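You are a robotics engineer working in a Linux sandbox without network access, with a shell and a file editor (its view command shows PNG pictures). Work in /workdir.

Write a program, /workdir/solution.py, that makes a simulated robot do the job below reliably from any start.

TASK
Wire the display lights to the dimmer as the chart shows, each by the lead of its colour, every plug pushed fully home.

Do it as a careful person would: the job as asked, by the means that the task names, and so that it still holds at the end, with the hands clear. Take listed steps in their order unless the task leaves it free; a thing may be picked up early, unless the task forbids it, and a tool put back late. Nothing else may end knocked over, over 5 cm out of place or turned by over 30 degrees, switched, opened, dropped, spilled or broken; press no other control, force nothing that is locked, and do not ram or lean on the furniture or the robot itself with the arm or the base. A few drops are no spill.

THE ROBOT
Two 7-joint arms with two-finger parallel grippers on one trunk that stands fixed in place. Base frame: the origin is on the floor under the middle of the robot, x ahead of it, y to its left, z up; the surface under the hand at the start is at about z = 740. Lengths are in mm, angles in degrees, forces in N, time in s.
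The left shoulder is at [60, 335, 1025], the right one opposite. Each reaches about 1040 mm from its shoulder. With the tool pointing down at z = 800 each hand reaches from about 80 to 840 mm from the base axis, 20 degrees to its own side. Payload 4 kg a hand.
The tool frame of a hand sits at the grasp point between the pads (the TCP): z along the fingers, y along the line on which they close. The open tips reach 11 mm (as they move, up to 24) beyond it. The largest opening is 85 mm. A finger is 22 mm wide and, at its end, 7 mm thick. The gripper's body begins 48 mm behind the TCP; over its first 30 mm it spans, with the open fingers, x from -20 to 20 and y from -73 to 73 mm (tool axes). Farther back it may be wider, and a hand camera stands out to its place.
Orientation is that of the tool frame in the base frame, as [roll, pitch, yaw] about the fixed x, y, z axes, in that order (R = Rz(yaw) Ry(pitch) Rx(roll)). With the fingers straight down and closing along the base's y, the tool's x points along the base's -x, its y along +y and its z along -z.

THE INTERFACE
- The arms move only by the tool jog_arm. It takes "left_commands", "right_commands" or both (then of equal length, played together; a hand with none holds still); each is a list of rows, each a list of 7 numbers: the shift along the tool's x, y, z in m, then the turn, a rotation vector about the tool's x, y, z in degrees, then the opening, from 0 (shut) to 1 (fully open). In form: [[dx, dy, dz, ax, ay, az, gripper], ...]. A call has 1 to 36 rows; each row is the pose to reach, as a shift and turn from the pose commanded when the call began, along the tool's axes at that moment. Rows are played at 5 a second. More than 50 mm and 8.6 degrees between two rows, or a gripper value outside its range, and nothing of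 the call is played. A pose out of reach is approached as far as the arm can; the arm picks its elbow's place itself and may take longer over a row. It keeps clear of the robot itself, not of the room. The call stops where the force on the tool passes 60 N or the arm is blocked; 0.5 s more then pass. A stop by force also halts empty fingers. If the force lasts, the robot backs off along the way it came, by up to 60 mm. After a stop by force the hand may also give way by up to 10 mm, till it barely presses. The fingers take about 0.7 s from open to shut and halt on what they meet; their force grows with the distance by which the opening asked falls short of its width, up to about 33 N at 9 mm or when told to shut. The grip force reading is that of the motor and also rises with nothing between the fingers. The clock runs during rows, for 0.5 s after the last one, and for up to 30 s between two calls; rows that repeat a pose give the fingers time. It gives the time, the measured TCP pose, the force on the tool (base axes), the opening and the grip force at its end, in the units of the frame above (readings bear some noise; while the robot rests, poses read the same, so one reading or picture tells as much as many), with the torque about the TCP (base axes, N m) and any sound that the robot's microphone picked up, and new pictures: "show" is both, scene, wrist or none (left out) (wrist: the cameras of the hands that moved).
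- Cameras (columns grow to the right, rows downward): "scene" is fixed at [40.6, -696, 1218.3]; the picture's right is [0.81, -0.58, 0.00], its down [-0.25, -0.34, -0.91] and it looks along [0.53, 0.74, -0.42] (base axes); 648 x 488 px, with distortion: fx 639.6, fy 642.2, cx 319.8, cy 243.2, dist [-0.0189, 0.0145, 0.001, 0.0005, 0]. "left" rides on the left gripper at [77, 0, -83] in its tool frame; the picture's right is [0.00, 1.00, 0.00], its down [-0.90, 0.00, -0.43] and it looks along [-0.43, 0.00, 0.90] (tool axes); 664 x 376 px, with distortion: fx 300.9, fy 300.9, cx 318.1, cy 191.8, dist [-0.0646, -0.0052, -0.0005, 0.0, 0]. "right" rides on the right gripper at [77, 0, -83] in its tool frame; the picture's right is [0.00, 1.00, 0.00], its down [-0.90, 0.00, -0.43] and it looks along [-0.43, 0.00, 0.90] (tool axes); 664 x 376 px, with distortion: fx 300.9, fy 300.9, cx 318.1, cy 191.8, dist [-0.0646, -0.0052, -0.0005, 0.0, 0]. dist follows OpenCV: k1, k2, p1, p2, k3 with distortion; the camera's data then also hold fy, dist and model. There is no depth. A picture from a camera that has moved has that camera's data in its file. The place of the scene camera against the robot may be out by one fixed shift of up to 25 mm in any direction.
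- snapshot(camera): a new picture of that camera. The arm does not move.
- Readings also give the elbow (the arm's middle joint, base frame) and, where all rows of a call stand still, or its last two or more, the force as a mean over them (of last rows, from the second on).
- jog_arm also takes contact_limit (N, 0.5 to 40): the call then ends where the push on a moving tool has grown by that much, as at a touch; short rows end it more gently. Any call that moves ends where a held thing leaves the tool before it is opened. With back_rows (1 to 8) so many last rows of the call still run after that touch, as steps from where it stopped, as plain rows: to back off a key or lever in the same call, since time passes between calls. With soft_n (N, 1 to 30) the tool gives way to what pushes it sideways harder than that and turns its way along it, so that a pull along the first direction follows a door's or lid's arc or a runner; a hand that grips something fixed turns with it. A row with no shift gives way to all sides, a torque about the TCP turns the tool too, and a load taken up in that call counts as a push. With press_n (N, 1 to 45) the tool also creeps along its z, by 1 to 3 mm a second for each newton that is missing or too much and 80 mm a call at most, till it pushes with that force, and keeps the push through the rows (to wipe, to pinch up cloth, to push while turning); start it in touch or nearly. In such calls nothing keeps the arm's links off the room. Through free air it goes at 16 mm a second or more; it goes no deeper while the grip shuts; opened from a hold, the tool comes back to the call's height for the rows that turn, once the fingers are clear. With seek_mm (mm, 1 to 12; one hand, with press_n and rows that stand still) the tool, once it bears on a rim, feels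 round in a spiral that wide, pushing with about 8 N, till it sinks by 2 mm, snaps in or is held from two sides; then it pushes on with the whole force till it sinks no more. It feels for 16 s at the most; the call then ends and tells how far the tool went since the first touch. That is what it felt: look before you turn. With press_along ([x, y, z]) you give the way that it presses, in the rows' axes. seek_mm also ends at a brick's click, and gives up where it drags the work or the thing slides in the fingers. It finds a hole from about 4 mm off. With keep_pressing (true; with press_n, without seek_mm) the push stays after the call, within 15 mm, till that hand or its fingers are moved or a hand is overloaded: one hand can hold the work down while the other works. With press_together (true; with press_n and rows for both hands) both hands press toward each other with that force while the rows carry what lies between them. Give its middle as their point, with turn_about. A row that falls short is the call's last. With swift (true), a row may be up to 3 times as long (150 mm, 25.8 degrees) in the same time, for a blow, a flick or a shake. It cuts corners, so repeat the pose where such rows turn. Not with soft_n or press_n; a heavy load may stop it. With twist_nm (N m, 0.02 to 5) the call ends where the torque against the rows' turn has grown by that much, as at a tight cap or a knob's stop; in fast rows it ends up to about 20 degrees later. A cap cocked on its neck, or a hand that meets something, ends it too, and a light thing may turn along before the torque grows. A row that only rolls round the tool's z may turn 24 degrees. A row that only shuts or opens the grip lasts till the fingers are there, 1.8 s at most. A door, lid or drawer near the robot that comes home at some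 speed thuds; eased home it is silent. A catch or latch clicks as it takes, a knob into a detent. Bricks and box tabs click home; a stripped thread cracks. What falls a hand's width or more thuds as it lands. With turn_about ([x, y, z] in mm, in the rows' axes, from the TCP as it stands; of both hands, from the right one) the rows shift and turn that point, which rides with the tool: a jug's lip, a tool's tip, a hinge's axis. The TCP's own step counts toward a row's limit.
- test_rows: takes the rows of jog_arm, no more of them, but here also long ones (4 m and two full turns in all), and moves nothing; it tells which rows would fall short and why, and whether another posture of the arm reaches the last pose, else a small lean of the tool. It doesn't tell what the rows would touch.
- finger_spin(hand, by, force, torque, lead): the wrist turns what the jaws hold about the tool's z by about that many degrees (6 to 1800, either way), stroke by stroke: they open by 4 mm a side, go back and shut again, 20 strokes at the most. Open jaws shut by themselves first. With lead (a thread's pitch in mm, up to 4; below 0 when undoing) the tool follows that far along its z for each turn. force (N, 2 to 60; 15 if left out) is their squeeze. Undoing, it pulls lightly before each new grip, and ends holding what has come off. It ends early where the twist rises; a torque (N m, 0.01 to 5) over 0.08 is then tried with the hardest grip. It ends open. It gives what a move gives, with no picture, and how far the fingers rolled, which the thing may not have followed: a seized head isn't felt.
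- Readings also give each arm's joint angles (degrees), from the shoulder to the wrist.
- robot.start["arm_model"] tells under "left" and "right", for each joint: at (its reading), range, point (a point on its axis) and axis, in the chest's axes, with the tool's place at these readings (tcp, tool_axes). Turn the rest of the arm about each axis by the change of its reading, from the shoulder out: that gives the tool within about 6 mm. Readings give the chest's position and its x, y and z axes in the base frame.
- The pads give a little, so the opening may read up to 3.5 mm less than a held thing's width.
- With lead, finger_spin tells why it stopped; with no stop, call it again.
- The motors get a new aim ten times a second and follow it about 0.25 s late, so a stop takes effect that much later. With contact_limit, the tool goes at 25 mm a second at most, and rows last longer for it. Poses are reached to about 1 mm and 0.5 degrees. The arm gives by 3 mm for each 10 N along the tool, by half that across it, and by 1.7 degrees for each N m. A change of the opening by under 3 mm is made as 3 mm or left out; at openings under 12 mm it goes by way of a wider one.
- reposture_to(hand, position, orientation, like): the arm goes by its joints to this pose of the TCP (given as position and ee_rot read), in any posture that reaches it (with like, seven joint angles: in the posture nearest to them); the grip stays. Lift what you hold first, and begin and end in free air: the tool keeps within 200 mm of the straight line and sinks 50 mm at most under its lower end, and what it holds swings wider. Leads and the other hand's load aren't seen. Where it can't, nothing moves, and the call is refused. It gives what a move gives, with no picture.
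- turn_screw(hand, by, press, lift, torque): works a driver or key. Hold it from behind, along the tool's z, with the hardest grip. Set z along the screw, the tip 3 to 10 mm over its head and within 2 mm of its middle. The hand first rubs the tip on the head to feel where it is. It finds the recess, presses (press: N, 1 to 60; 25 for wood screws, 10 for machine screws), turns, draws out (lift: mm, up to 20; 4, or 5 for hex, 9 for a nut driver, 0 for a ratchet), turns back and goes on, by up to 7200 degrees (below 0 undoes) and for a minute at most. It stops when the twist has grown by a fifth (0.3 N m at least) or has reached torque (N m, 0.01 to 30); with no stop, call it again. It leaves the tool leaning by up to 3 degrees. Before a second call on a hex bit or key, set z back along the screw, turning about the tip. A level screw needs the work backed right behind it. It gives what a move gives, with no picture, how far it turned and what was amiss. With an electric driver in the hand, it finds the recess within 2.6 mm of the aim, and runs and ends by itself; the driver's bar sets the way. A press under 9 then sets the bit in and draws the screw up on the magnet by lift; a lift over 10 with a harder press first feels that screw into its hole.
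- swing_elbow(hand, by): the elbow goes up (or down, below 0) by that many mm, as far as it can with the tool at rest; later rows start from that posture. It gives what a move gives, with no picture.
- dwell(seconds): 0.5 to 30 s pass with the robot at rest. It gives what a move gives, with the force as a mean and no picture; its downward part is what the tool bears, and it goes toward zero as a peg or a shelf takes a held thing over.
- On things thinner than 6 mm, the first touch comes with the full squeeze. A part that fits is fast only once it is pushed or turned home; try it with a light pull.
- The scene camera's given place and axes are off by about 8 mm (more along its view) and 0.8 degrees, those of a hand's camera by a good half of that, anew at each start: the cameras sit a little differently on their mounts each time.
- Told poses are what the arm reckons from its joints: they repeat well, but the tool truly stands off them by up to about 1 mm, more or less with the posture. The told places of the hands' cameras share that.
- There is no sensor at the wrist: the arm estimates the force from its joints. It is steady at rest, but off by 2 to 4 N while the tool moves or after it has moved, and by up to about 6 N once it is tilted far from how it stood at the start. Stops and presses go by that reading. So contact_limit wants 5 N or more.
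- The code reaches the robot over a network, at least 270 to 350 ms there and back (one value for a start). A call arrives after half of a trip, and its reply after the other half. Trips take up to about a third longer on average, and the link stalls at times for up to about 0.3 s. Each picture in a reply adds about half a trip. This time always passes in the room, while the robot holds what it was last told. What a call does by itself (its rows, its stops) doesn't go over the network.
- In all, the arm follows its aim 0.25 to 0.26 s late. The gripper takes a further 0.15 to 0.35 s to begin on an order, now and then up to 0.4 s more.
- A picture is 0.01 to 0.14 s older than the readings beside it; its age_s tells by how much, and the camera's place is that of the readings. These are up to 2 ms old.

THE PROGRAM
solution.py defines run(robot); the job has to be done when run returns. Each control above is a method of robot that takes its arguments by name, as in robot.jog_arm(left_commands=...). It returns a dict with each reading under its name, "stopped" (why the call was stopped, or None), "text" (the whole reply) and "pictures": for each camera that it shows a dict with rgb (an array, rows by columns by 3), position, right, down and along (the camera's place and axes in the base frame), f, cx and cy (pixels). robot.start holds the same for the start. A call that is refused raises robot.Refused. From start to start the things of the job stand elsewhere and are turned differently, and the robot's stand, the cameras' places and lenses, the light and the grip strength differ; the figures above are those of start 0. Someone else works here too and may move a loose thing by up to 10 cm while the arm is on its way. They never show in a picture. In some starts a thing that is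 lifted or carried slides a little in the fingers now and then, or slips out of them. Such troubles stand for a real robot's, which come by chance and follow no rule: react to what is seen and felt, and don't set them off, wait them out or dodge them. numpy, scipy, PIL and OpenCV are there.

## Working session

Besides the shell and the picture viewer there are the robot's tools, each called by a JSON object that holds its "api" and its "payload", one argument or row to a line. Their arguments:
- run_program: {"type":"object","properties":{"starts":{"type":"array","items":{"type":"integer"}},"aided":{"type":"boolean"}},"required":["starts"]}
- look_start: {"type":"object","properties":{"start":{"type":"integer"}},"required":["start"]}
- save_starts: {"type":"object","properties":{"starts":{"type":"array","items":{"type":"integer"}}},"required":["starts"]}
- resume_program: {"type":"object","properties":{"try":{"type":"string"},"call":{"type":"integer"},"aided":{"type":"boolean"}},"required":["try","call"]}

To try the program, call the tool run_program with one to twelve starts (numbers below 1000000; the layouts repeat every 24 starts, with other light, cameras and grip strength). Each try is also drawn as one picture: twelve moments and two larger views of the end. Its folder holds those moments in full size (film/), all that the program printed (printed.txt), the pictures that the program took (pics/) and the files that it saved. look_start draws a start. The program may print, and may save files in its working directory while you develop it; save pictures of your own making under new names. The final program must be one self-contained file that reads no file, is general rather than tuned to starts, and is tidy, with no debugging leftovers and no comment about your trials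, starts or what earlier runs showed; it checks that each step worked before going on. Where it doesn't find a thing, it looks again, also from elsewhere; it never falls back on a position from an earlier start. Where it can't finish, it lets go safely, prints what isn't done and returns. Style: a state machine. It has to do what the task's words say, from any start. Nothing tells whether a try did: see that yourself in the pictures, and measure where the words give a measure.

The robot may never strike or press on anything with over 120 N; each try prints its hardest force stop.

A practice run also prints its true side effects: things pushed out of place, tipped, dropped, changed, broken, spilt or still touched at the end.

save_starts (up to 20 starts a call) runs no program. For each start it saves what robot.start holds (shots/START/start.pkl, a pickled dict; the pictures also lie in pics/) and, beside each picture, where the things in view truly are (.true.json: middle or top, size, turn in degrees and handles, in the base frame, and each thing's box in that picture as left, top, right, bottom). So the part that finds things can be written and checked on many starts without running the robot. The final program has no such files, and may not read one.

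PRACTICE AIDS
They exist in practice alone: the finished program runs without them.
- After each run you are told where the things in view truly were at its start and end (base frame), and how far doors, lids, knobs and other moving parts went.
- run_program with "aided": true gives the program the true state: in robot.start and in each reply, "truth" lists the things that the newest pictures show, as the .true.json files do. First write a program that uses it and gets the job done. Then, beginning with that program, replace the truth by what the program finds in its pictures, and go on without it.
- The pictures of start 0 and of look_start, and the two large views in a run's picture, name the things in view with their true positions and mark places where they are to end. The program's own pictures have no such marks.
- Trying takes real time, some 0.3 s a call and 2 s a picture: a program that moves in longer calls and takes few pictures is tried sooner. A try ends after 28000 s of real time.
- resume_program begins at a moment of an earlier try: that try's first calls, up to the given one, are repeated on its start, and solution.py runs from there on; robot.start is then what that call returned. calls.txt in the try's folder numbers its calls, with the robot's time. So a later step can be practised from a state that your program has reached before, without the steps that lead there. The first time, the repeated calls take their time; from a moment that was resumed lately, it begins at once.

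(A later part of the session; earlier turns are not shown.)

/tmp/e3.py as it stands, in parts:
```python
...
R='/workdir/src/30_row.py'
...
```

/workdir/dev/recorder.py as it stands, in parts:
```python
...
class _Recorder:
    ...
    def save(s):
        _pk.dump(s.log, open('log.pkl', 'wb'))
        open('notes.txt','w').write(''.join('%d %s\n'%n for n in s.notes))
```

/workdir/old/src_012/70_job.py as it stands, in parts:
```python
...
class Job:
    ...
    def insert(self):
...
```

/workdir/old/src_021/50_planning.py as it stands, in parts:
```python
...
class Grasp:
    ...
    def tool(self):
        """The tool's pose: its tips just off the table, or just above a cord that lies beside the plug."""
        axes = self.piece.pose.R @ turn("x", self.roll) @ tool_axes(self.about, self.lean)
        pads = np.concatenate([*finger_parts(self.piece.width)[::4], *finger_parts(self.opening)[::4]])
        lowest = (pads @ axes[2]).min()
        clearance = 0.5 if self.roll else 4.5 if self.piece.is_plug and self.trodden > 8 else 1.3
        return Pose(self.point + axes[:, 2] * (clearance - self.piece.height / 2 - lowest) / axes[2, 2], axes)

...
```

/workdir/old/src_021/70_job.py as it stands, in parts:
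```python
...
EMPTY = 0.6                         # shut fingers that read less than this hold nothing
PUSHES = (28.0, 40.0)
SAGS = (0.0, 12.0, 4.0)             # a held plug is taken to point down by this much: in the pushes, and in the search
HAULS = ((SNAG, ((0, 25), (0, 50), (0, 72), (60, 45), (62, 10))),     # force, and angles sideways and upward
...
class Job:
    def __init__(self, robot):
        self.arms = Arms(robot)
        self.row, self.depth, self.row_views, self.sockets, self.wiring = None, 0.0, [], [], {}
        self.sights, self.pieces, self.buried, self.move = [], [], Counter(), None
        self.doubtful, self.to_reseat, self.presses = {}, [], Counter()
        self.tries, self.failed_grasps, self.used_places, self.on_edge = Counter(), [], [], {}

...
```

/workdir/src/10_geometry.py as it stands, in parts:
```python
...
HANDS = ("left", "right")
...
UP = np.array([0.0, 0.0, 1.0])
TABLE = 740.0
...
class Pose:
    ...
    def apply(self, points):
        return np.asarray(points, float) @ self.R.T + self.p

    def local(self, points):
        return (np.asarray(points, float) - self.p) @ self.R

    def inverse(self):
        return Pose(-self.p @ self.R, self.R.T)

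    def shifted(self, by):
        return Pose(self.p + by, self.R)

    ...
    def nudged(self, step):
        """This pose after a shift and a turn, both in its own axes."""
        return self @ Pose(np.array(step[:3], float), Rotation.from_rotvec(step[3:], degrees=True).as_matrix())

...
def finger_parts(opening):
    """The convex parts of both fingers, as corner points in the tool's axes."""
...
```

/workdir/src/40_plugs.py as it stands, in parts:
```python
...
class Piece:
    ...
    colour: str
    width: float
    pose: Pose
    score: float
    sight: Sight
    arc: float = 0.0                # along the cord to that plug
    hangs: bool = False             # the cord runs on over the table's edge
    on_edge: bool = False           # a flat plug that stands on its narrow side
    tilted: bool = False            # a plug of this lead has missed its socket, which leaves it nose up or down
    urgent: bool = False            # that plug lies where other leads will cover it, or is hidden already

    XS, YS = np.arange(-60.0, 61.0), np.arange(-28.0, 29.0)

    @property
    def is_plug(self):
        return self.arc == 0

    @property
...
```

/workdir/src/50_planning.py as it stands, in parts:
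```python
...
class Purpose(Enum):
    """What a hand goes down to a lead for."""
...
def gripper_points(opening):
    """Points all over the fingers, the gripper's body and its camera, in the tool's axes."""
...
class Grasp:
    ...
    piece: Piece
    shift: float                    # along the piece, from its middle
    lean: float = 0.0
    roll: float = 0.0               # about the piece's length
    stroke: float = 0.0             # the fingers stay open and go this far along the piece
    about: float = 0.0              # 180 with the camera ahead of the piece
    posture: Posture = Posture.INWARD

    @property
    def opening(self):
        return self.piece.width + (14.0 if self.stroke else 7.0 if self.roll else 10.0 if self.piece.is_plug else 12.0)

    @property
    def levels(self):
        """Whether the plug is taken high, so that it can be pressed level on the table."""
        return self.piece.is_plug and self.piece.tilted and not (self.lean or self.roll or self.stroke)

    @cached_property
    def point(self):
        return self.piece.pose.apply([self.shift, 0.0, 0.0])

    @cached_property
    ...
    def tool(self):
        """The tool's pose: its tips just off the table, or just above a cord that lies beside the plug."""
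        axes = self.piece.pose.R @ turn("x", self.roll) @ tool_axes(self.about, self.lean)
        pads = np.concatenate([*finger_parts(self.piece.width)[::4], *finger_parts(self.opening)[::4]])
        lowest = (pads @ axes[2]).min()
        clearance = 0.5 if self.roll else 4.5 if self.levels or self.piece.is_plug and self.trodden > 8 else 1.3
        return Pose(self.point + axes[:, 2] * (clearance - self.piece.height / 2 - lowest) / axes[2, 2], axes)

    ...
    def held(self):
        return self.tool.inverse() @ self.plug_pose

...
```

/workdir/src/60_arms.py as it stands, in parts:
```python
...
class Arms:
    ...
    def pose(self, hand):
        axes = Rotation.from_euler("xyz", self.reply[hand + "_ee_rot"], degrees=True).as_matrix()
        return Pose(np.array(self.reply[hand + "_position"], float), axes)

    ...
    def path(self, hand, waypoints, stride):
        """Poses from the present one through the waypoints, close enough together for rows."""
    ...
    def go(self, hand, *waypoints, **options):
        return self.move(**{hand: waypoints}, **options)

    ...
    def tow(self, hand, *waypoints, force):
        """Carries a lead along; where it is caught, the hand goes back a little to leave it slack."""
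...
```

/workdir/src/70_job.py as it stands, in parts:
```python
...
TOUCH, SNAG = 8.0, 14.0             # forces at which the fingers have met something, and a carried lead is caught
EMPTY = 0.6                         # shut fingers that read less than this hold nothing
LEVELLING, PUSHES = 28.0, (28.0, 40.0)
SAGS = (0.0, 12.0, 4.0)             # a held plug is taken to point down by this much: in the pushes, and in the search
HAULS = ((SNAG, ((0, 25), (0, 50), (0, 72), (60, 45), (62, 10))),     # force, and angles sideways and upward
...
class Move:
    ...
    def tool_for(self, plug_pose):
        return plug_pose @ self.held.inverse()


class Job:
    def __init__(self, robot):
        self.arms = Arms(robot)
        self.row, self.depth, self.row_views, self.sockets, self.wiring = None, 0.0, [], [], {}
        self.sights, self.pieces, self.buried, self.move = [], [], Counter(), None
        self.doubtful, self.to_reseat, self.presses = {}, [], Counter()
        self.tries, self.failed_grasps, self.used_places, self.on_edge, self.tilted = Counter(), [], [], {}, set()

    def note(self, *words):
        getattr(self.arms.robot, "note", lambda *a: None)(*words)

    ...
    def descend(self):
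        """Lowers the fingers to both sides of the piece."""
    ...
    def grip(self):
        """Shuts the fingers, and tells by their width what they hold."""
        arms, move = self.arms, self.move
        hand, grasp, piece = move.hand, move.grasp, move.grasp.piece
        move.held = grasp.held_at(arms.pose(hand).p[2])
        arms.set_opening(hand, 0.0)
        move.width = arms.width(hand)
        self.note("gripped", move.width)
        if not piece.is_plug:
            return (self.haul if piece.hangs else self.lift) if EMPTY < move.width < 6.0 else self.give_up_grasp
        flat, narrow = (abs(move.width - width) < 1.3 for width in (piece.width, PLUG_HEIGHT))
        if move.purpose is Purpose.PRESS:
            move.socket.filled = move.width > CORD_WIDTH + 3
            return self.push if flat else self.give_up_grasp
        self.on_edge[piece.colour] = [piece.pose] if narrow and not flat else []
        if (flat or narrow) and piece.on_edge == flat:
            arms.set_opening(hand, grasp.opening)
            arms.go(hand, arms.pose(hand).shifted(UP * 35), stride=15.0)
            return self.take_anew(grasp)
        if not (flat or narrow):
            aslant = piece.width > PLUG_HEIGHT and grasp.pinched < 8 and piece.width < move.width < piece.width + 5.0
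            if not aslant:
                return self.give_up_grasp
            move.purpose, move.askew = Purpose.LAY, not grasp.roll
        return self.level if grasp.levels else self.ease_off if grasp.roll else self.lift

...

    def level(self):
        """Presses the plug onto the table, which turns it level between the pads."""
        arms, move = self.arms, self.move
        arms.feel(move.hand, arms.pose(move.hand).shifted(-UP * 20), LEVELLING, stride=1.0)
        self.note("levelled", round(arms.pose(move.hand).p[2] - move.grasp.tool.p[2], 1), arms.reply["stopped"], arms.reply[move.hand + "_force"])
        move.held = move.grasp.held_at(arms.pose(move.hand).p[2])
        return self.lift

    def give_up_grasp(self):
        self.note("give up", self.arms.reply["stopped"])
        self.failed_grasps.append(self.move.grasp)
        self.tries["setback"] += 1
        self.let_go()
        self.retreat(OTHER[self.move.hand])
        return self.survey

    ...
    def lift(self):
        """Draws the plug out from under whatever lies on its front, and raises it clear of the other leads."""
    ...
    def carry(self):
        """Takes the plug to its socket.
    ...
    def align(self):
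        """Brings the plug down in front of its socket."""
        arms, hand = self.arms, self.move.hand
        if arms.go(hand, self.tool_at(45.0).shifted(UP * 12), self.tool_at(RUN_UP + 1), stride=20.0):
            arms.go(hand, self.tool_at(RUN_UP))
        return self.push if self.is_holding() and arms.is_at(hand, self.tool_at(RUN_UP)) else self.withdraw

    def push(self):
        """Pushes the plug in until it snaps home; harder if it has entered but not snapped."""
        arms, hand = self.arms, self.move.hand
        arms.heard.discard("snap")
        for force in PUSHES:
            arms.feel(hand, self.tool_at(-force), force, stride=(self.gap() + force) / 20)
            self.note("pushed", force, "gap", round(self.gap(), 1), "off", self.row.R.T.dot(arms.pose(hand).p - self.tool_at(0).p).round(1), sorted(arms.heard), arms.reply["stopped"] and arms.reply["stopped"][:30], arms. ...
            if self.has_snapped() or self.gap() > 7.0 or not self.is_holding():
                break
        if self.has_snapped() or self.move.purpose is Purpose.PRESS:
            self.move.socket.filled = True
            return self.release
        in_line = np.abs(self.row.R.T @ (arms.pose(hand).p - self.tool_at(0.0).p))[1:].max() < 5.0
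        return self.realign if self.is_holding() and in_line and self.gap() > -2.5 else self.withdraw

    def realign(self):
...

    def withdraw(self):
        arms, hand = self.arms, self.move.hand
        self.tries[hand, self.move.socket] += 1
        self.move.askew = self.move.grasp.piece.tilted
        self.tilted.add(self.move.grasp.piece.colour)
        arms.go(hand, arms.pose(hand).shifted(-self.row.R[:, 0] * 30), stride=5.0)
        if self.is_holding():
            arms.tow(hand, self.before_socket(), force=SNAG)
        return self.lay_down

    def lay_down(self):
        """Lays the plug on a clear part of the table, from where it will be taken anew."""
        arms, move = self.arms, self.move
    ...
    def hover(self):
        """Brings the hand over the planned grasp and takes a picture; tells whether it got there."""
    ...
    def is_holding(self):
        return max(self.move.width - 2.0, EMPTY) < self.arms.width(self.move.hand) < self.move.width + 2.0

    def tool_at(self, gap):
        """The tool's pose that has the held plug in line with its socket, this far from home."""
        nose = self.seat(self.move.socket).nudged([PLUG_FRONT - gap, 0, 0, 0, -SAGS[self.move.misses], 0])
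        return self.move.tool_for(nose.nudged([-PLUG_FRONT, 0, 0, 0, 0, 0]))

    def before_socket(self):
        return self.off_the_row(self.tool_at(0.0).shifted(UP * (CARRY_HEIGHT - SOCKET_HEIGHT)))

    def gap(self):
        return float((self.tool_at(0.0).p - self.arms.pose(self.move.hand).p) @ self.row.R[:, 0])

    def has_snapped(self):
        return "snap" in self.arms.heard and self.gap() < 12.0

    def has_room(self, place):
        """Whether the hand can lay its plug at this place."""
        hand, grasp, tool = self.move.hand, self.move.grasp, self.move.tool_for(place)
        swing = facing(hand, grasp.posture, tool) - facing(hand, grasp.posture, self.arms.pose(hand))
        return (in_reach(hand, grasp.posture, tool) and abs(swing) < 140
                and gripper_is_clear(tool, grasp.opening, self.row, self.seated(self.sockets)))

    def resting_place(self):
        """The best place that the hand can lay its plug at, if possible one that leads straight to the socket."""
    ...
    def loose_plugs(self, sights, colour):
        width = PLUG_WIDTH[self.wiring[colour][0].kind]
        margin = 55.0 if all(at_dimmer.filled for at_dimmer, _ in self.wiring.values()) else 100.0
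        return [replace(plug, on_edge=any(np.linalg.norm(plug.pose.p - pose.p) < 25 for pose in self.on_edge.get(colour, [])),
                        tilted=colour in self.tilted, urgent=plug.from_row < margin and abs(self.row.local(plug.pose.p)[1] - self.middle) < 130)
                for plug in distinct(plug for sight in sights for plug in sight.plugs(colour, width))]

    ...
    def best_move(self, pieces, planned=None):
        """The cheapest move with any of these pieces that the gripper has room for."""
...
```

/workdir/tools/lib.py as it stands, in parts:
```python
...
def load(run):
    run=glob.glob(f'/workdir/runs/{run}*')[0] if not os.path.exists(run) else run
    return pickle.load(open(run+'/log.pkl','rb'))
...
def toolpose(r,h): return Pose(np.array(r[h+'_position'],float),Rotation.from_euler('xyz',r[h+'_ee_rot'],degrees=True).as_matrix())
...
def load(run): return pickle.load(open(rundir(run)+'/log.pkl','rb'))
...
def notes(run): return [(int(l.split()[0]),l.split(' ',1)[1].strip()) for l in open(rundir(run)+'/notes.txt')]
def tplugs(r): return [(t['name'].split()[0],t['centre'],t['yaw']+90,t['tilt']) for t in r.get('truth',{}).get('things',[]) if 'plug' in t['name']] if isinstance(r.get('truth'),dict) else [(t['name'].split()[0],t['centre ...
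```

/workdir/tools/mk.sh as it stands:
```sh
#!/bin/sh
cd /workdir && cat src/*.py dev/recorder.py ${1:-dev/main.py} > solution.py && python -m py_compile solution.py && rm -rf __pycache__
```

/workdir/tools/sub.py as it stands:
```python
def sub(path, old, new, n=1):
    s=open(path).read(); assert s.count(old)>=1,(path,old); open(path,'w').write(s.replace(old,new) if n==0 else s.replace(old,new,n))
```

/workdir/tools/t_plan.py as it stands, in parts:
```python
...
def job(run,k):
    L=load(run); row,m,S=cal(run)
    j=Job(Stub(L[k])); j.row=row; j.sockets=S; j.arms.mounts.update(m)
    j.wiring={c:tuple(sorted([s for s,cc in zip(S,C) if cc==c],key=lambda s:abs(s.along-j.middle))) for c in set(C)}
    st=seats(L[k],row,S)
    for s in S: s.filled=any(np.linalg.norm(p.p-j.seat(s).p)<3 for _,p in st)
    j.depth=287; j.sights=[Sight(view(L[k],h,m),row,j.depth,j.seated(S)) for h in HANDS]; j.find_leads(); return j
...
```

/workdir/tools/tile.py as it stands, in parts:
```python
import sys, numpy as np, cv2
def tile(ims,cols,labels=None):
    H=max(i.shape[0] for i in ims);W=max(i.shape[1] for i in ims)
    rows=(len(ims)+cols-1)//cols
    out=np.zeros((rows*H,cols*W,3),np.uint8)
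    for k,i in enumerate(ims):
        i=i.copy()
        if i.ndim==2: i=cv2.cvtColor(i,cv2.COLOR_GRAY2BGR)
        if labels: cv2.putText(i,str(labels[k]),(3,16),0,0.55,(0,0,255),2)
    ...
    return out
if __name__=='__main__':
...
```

```bash
cd /workdir
python - <<'EOF'
exec(open('tools/sub.py').read())
P='src/50_planning.py'; J='src/70_job.py'; G='src/40_plugs.py'
sub(G,"    tilted: bool = False            # a plug of this lead has missed its socket, which leaves it nose up or down\n","")
sub(P,'''    @property
    def levels(self):
        """Whether the plug is taken high, so that it can be pressed level on the table."""
        return self.piece.is_plug and self.piece.tilted and not (self.lean or self.roll or self.stroke)

''','')
sub(P,"4.5 if self.levels or self.piece.is_plug and","4.5 if self.piece.is_plug and")
s=open(J).read(); a=s.index("    def level(self):"); b=s.index("    def give_up_grasp(self):"); open(J,'w').write(s[:a]+s[b:])
sub(J,"return self.level if grasp.levels else self.ease_off if grasp.roll else self.lift","return self.ease_off if grasp.roll else self.lift")
sub(J,"LEVELLING, PUSHES = 28.0, (28.0, 40.0)\n","PUSHES = (28.0, 40.0)\n")
sub(J,"self.used_places, self.on_edge, self.tilted = Counter(), [], [], {}, set()","self.used_places, self.on_edge = Counter(), [], [], {}")
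sub(J,"tilted=colour in self.tilted, ","")
sub(J,'''            if self.has_snapped() or self.gap() > 7.0 or not self.is_holding():
''','''            if self.has_snapped() or self.gap() > 7.0 or self.is_nose_up() and self.gap() > 2.5 or not self.is_holding():
''')
sub(J,'''        in_line = np.abs(self.row.R.T @ (arms.pose(hand).p - self.tool_at(0.0).p))[1:].max() < 5.0
        return self.realign if self.is_holding() and in_line and self.gap() > -2.5 else self.withdraw
''','''        in_line = np.abs(self.offset()[1:]).max() < 5.0 and self.gap() > -2.5
        return self.realign if self.is_holding() and in_line and not self.is_nose_up() else self.withdraw
''')
sub(J,'''    def withdraw(self):
        arms, hand = self.arms, self.move.hand
        self.tries[hand, self.move.socket] += 1
        self.move.askew = self.move.grasp.piece.tilted
        self.tilted.add(self.move.grasp.piece.colour)
        arms.go(hand, arms.pose(hand).shifted(-self.row.R[:, 0] * 30), stride=5.0)
        if self.is_holding():
            arms.tow(hand, self.before_socket(), force=SNAG)
        return self.lay_down
''','''    def withdraw(self):
        """Takes the plug away from its socket. If it has tipped up it is laid down level, or its cord would keep a kink."""
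        arms, move = self.arms, self.move
        pitch = np.interp(self.offset()[2], (-5.0, -0.5, -0.4), (30.0, 16.0, 0.0))
        move.askew = any(self.tries[hand, move.socket] for hand in HANDS)
        self.tries[move.hand, move.socket] += 1
        arms.go(move.hand, arms.pose(move.hand).shifted(-self.row.R[:, 0] * 30), stride=5.0)
        if self.is_holding():
            arms.tow(move.hand, self.before_socket(), force=SNAG)
        move.held = move.held.nudged([0, 0, -pitch / 7, 0, -pitch, 0])
        return self.lay_down
''')
sub(J,'''    def gap(self):
        return float((self.tool_at(0.0).p - self.arms.pose(self.move.hand).p) @ self.row.R[:, 0])
''','''    def offset(self):
        """From where the tool would be with its plug home to where it is, in the row's axes."""
        return (self.arms.pose(self.move.hand).p - self.tool_at(0.0).p) @ self.row.R

    def gap(self):
        return -self.offset()[0]

    def is_nose_up(self):
        """Whether the plug's tip rides up the socket's face in the first push, which forces the hand down."""
        return not self.move.misses and self.offset()[2] < -0.5
''')
EOF
cat > dev/t_level.py <<'EOF'


class DevJob(Job):
    FAKE=[20,12,15,24,9,18]
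    def survey(self):
        if self.arms.reply['time']>330: return self.finish
        return super().survey()
    def delay(self,piece,socket):
        return super().delay(piece,socket)-10*(piece.is_plug and self.is_back(piece))
    def is_back(self,piece):
        return self.move is not None and not self.move.socket.filled and self.used_places and np.linalg.norm(piece.pose.p-self.used_places[-1].p)<45
    def grip(self):
        arms,move=self.arms,self.move; hand,grasp=move.hand,move.grasp
        if not (move.purpose is Purpose.INSERT and not grasp.lean and not self.tries['f',grasp.piece.colour] and grasp.piece.from_row>62): return super().grip()
        a=self.FAKE[(int(abs(self.row.p[0]))+self.tries['fake'])%6]; self.tries['fake']+=1; self.tries['f',grasp.piece.colour]=1
        here=arms.pose(hand); plug=grasp.piece.pose
        tool=plug@(plug.nudged([0,0,0,0,-a,0]).inverse()@here)
        pads=np.concatenate([*finger_parts(grasp.piece.width)[::4]])
        tool=tool.shifted(UP*(TABLE+0.8-tool.apply(pads)[:,2].min()))
        arms.go(hand,here.shifted(UP*4),tool,stride=3.0)
        nxt=super().grip()
        if nxt!=self.lift: return nxt
        arms.go(hand,tool.shifted(UP*12),here.shifted(UP*12),stride=4.0)
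        move.held=grasp.held
        self.note('FAKE',a)
        return nxt
def run(robot):
    robot=_Recorder(robot); job=DevJob(robot)
    try: job.run()
    finally:
        robot.save(); _pk.dump(((job.row.p,job.row.R) if job.row else None,{h:(m.p,m.R) for h,m in job.arms.mounts.items()},[(s.kind,s.along) for s in job.sockets]),open('cal2.pkl','wb'))
EOF
tools/mk.sh dev/t_level.py; cat > /tmp/t.py <<'EOF'
import sys; sys.path.insert(0,'/workdir/tools')
from t_plan import *
for run,k in (('021_start66',23),('019_start44',23),('021_start48',23),('021_start48',90)):
  for dz in (0,-1,-8):
    ks=[kk for kk,t in notes(run) if t.startswith('plugs')]; k=min(ks,key=lambda x:abs(x-k))
    j=job(run,k); mv=j.best_move(j.pieces); g=mv.grasp; j.move=mv; j.arms.robot.grip=g.piece.width; j.hover(); j.descend(); j.grip(); j.lift(); j.carry(); j.align(); j.arms.go(mv.hand,j.tool_at(5).shifted(UP*dz)); j.withdraw()
    p=j.resting_place(); t=mv.tool_for(p)
    print(run,dz,(j.row.local(p.p)-[0,j.middle,0]).round(),round(p.yaw),'tool z',t.R[:,2].round(2),'tips',round(t.apply(gripper_points(g.opening))[:,2].min()-TABLE,1),j.has_room(p))
EOF
python /tmp/t.py
```

```text
021_start66 0 [-180.  -60.    6.] 0 tool z [ 0. -0. -1.] tips 1.7 True
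021_start66 -1 [-180.  -60.    6.] 0 tool z [-0.3   0.   -0.95] tips 2.2 True
021_start66 -8 [-180.  -60.    6.] 0 tool z [-0.5   0.   -0.87] tips 2.5 True
019_start44 0 [-120.  -20.    6.] 0 tool z [ 0. -0. -1.] tips 1.6 True
019_start44 -1 [-120.  -20.    6.] 0 tool z [-0.3   0.   -0.95] tips 2.1 True
019_start44 -8 [-140.  -60.    6.] 25 tool z [-0.45 -0.21 -0.87] tips 2.4 True
021_start48 0 [-140.  -60.    6.] 0 tool z [ 0. -0. -1.] tips 1.6 True
021_start48 -1 [-140.  -60.    6.] 0 tool z [-0.3   0.   -0.95] tips 2.1 True
021_start48 -8 [-160.  -60.    6.] 0 tool z [-0.5   0.   -0.87] tips 2.4 True
021_start48 0 [-160. -180.    6.] 0 tool z [ 0. -0. -1.] tips 1.7 True
021_start48 -1 [-160. -180.    6.] 0 tool z [-0.3   0.   -0.95] tips 2.2 True
021_start48 -8 [-160. -160.    6.] 0 tool z [-0.5   0.   -0.87] tips 2.5 True
```

{"api": "run_program", "payload": {
  "starts": [81,82,83,84,85,86],
  "aided": true
}}

```text
start 81: the program ran to its end; ended at 378 s after 115 calls; force stops 0; side effects: none; picture: runs/024_start81/film.png
truly, at the start (base frame, mm): red lead middle [440.0, 154.0, 742.0]; red plug middle [479.0, 15.0, 746.0], turned -154.0 degrees; red plug middle [526.0, 38.0, 746.0], turned -154.0 degrees; blue lead middle [649.0, -160.0, 743.0]; blue plug middle [573.0, -43.0, 746.0], turned 32.0 degrees; blue plug middle [617.0, -16.0, 746.0], turned 32.0 degrees; yellow lead middle [606.0, 245.0, 743.0]; yellow plug middle [565.0, 106.0, 746.0], turned 174.0 degrees; yellow plug middle [616.0, 100.0, 746.0], turned 174.0 degrees; black lead middle [519.0, -211.0, 743.0]; black plug middle [458.0, -80.0, 746.0], turned 15.0 degrees; black plug middle [508.0, -66.0, 746.0], turned 15.0 degrees
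truly, at the end (base frame, mm): red lead middle [440.0, 154.0, 742.0]; red plug middle [479.0, 15.0, 746.0], turned -154.0 degrees; red plug middle [526.0, 38.0, 746.0], turned -154.0 degrees; blue lead middle [565.0, -97.0, 746.0]; blue plug middle [546.0, 53.0, 746.0], turned 9.0 degrees; blue plug middle [696.0, -30.0, 770.0], turned -90.0 degrees; yellow lead middle [609.0, 80.0, 747.0]; yellow plug middle [568.0, 49.0, 746.0], turned -147.0 degrees; yellow plug middle [696.0, -70.0, 770.0], turned -90.0 degrees; black lead middle [434.0, -243.0, 739.0]; black plug middle [457.0, -80.0, 746.0], turned -4.0 degrees; black plug middle [594.0, -230.0, 746.0], turned -81.0 degrees
Not done: the red lead is not plugged into the dimmer.
Not done: the red lead is not plugged into its light.
Not done: the blue lead is not plugged into its light.
Not done: the yellow lead is not plugged into its light.
Not done: the black lead is not plugged into the dimmer.
Not done: the black lead is not plugged into its light.

start 82: the program ran to its end; ended at 361 s after 106 calls; force stops 0; side effects: none; picture: runs/024_start82/film.png
truly, at the start (base frame, mm): red lead middle [501.0, 102.0, 743.0]; red plug middle [415.0, -14.0, 746.0], turned 156.0 degrees; red plug middle [462.0, -37.0, 746.0], turned 154.0 degrees; blue lead middle [501.0, -395.0, 743.0]; blue plug middle [485.0, -251.0, 746.0], turned -4.0 degrees; blue plug middle [537.0, -255.0, 746.0], turned -4.0 degrees; yellow lead middle [465.0, 150.0, 744.0]; yellow plug middle [524.0, 17.0, 746.0], turned -148.0 degrees; yellow plug middle [565.0, 47.0, 746.0], turned -143.0 degrees; black lead middle [383.0, -334.0, 743.0]; black plug middle [351.0, -193.0, 746.0], turned 3.0 degrees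; black plug middle [403.0, -191.0, 746.0], turned 3.0 degrees
truly, at the end (base frame, mm): red lead middle [471.0, 61.0, 743.0]; red plug middle [378.0, -72.0, 746.0], turned 128.0 degrees; red plug middle [474.0, -54.0, 746.0], turned 150.0 degrees; blue lead middle [485.0, 50.0, 759.0]; blue plug middle [596.0, 220.0, 770.0], turned -90.0 degrees; blue plug middle [596.0, -80.0, 770.0], turned -89.0 degrees; yellow lead middle [475.0, -38.0, 765.0]; yellow plug middle [596.0, -120.0, 770.0], turned -91.0 degrees; yellow plug middle [588.0, 90.0, 750.0], turned -59.0 degrees; black lead middle [383.0, -334.0, 743.0]; black plug middle [351.0, -193.0, 746.0], turned 3.0 degrees; black plug middle [402.0, -191.0, 746.0], turned 0.0 degrees
Not done: the red lead is not plugged into the dimmer.
Not done: the red lead is not plugged into its light.
Not done: the yellow lead is not plugged into its light.
Not done: the black lead is not plugged into the dimmer.
Not done: the black lead is not plugged into its light.

start 83: the program ran to its end; ended at 365 s after 115 calls; force stops 0; side effects: none; picture: runs/024_start83/film.png
truly, at the start (base frame, mm): red lead middle [463.0, 203.0, 743.0]; red plug middle [482.0, 59.0, 746.0], turned -162.0 degrees; red plug middle [532.0, 75.0, 746.0], turned -162.0 degrees; blue lead middle [509.0, -162.0, 743.0]; blue plug middle [511.0, -18.0, 746.0], turned -17.0 degrees; blue plug middle [562.0, -29.0, 746.0], turned -15.0 degrees; yellow lead middle [612.0, 173.0, 743.0]; yellow plug middle [582.0, 31.0, 746.0], turned 179.0 degrees; yellow plug middle [634.0, 30.0, 746.0], turned 179.0 degrees; black lead middle [398.0, -259.0, 742.0]; black plug middle [447.0, -119.0, 746.0], turned -30.0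 degrees; black plug middle [518.0, -172.0, 747.0], turned -47.0 degrees
truly, at the end (base frame, mm): red lead middle [463.0, 202.0, 743.0]; red plug middle [482.0, 59.0, 746.0], turned -161.0 degrees; red plug middle [532.0, 75.0, 746.0], turned -162.0 degrees; blue lead middle [548.0, -97.0, 748.0]; blue plug middle [508.0, 2.0, 746.0], turned -11.0 degrees; blue plug middle [646.0, 20.0, 770.0], turned -90.0 degrees; yellow lead middle [491.0, 57.0, 747.0]; yellow plug middle [455.0, -75.0, 746.0], turned -158.0 degrees; yellow plug middle [646.0, -20.0, 770.0], turned -90.0 degrees; black lead middle [449.0, -211.0, 743.0]; black plug middle [446.0, -112.0, 746.0], turned -55.0 degrees; black plug middle [541.0, -64.0, 746.0], turned -35.0 degrees
Not done: the red lead is not plugged into the dimmer.
Not done: the red lead is not plugged into its light.
Not done: the blue lead is not plugged into its light.
Not done: the yellow lead is not plugged into its light.
Not done: the black lead is not plugged into the dimmer.
Not done: the black lead is not plugged into its light.

start 84: the program ran to its end; ended at 366 s after 117 calls; force stops 0; side effects: none; picture: runs/024_start84/film.png
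truly, at the start (base frame, mm): red lead middle [508.0, 245.0, 743.0]; red plug middle [477.0, 131.0, 746.0], turned 141.0 degrees; red plug middle [518.0, 99.0, 746.0], turned 141.0 degrees; blue lead middle [483.0, -206.0, 744.0]; blue plug middle [537.0, -76.0, 746.0], turned -35.0 degrees; blue plug middle [585.0, -99.0, 746.0], turned -32.0 degrees; yellow lead middle [612.0, 343.0, 743.0]; yellow plug middle [537.0, 231.0, 746.0], turned 140.0 degrees; yellow plug middle [577.0, 198.0, 746.0], turned 140.0 degrees; black lead middle [406.0, -199.0, 743.0]; black plug middle [421.0, -55.0, 746.0], turned -14.0 degrees; black plug middle [470.0, -70.0, 746.0], turned -22.0 degrees
truly, at the end (base frame, mm): red lead middle [423.0, 167.0, 744.0]; red plug middle [507.0, 72.0, 746.0], turned -170.0 degrees; red plug middle [495.0, 47.0, 747.0], turned -135.0 degrees; blue lead middle [481.0, -4.0, 758.0]; blue plug middle [577.0, -41.0, 746.0], turned 111.0 degrees; blue plug middle [646.0, 70.0, 770.0], turned -90.0 degrees; yellow lead middle [590.0, 151.0, 747.0]; yellow plug middle [464.0, 218.0, 746.0], turned 90.0 degrees; yellow plug middle [646.0, 30.0, 770.0], turned -89.0 degrees; black lead middle [412.0, -186.0, 743.0]; black plug middle [426.0, -41.0, 746.0], turned -18.0 degrees; black plug middle [468.0, -55.0, 746.0], turned -15.0 degrees
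Not done: the red lead is not plugged into the dimmer.
Not done: the red lead is not plugged into its light.
Not done: the blue lead is not plugged into its light.
Not done: the yellow lead is not plugged into its light.
Not done: the black lead is not plugged into the dimmer.
Not done: the black lead is not plugged into its light.

start 85: the program ran to its end; ended at 363 s after 117 calls; force stops 0; side effects: none; picture: runs/024_start85/film.png
truly, at the start (base frame, mm): red lead middle [496.0, 321.0, 743.0]; red plug middle [404.0, 199.0, 746.0], turned 153.0 degrees; red plug middle [458.0, 190.0, 746.0], turned 153.0 degrees; blue lead middle [608.0, -236.0, 743.0]; blue plug middle [574.0, -101.0, 746.0], turned 13.0 degrees; blue plug middle [624.0, -89.0, 746.0], turned 13.0 degrees; yellow lead middle [490.0, 248.0, 744.0]; yellow plug middle [533.0, 110.0, 746.0], turned -152.0 degrees; yellow plug middle [579.0, 134.0, 746.0], turned -153.0 degrees; black lead middle [425.0, -203.0, 743.0]; black plug middle [430.0, -59.0, 746.0], turned -12.0 degrees; black plug middle [480.0, -70.0, 746.0], turned -12.0 degrees
truly, at the end (base frame, mm): red lead middle [506.0, 315.0, 743.0]; red plug middle [432.0, 194.0, 746.0], turned 140.0 degrees; red plug middle [452.0, 186.0, 746.0], turned 154.0 degrees; blue lead middle [483.0, -126.0, 743.0]; blue plug middle [506.0, 47.0, 746.0], turned -32.0 degrees; blue plug middle [627.0, -87.0, 746.0], turned -24.0 degrees; yellow lead middle [534.0, 170.0, 748.0]; yellow plug middle [521.0, 102.0, 746.0], turned -148.0 degrees; yellow plug middle [646.0, 30.0, 769.0], turned -91.0 degrees; black lead middle [494.0, -82.0, 746.0]; black plug middle [371.0, 38.0, 746.0], turned 35.0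 degrees; black plug middle [646.0, -10.0, 770.0], turned -90.0 degrees
Not done: the red lead is not plugged into the dimmer.
Not done: the red lead is not plugged into its light.
Not done: the blue lead is not plugged into the dimmer.
Not done: the blue lead is not plugged into its light.
Not done: the yellow lead is not plugged into its light.
Not done: the black lead is not plugged into its light.

start 86: the program ran to its end; ended at 379 s after 116 calls; force stops 0; side effects: none; picture: runs/024_start86/film.png
truly, at the start (base frame, mm): red lead middle [507.0, 127.0, 743.0]; red plug middle [508.0, -18.0, 746.0], turned -169.0 degrees; red plug middle [559.0, -8.0, 746.0], turned -169.0 degrees; blue lead middle [586.0, -217.0, 743.0]; blue plug middle [525.0, -85.0, 746.0], turned 12.0 degrees; blue plug middle [575.0, -75.0, 746.0], turned 12.0 degrees; yellow lead middle [585.0, 201.0, 743.0]; yellow plug middle [567.0, 57.0, 746.0], turned -177.0 degrees; yellow plug middle [619.0, 60.0, 746.0], turned -177.0 degrees; black lead middle [500.0, -404.0, 743.0]; black plug middle [503.0, -259.0, 746.0], turned -12.0 degrees; black plug middle [554.0, -269.0, 746.0], turned -12.0 degrees
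truly, at the end (base frame, mm): red lead middle [483.0, 78.0, 743.0]; red plug middle [495.0, -27.0, 746.0], turned -124.0 degrees; red plug middle [593.0, -45.0, 746.0], turned -118.0 degrees; blue lead middle [567.0, -149.0, 747.0]; blue plug middle [509.0, -57.0, 746.0], turned -35.0 degrees; blue plug middle [696.0, -30.0, 770.0], turned -90.0 degrees; yellow lead middle [634.0, 78.0, 746.0]; yellow plug middle [549.0, 43.0, 746.0], turned -173.0 degrees; yellow plug middle [696.0, -70.0, 770.0], turned -90.0 degrees; black lead middle [500.0, -404.0, 743.0]; black plug middle [503.0, -259.0, 746.0], turned -12.0 degrees; black plug middle [554.0, -269.0, 746.0], turned -12.0 degrees
Not done: the red lead is not plugged into the dimmer.
Not done: the red lead is not plugged into its light.
Not done: the blue lead is not plugged into its light.
Not done: the yellow lead is not plugged into its light.
Not done: the black lead is not plugged into the dimmer.
Not done: the black lead is not plugged into its light.
```

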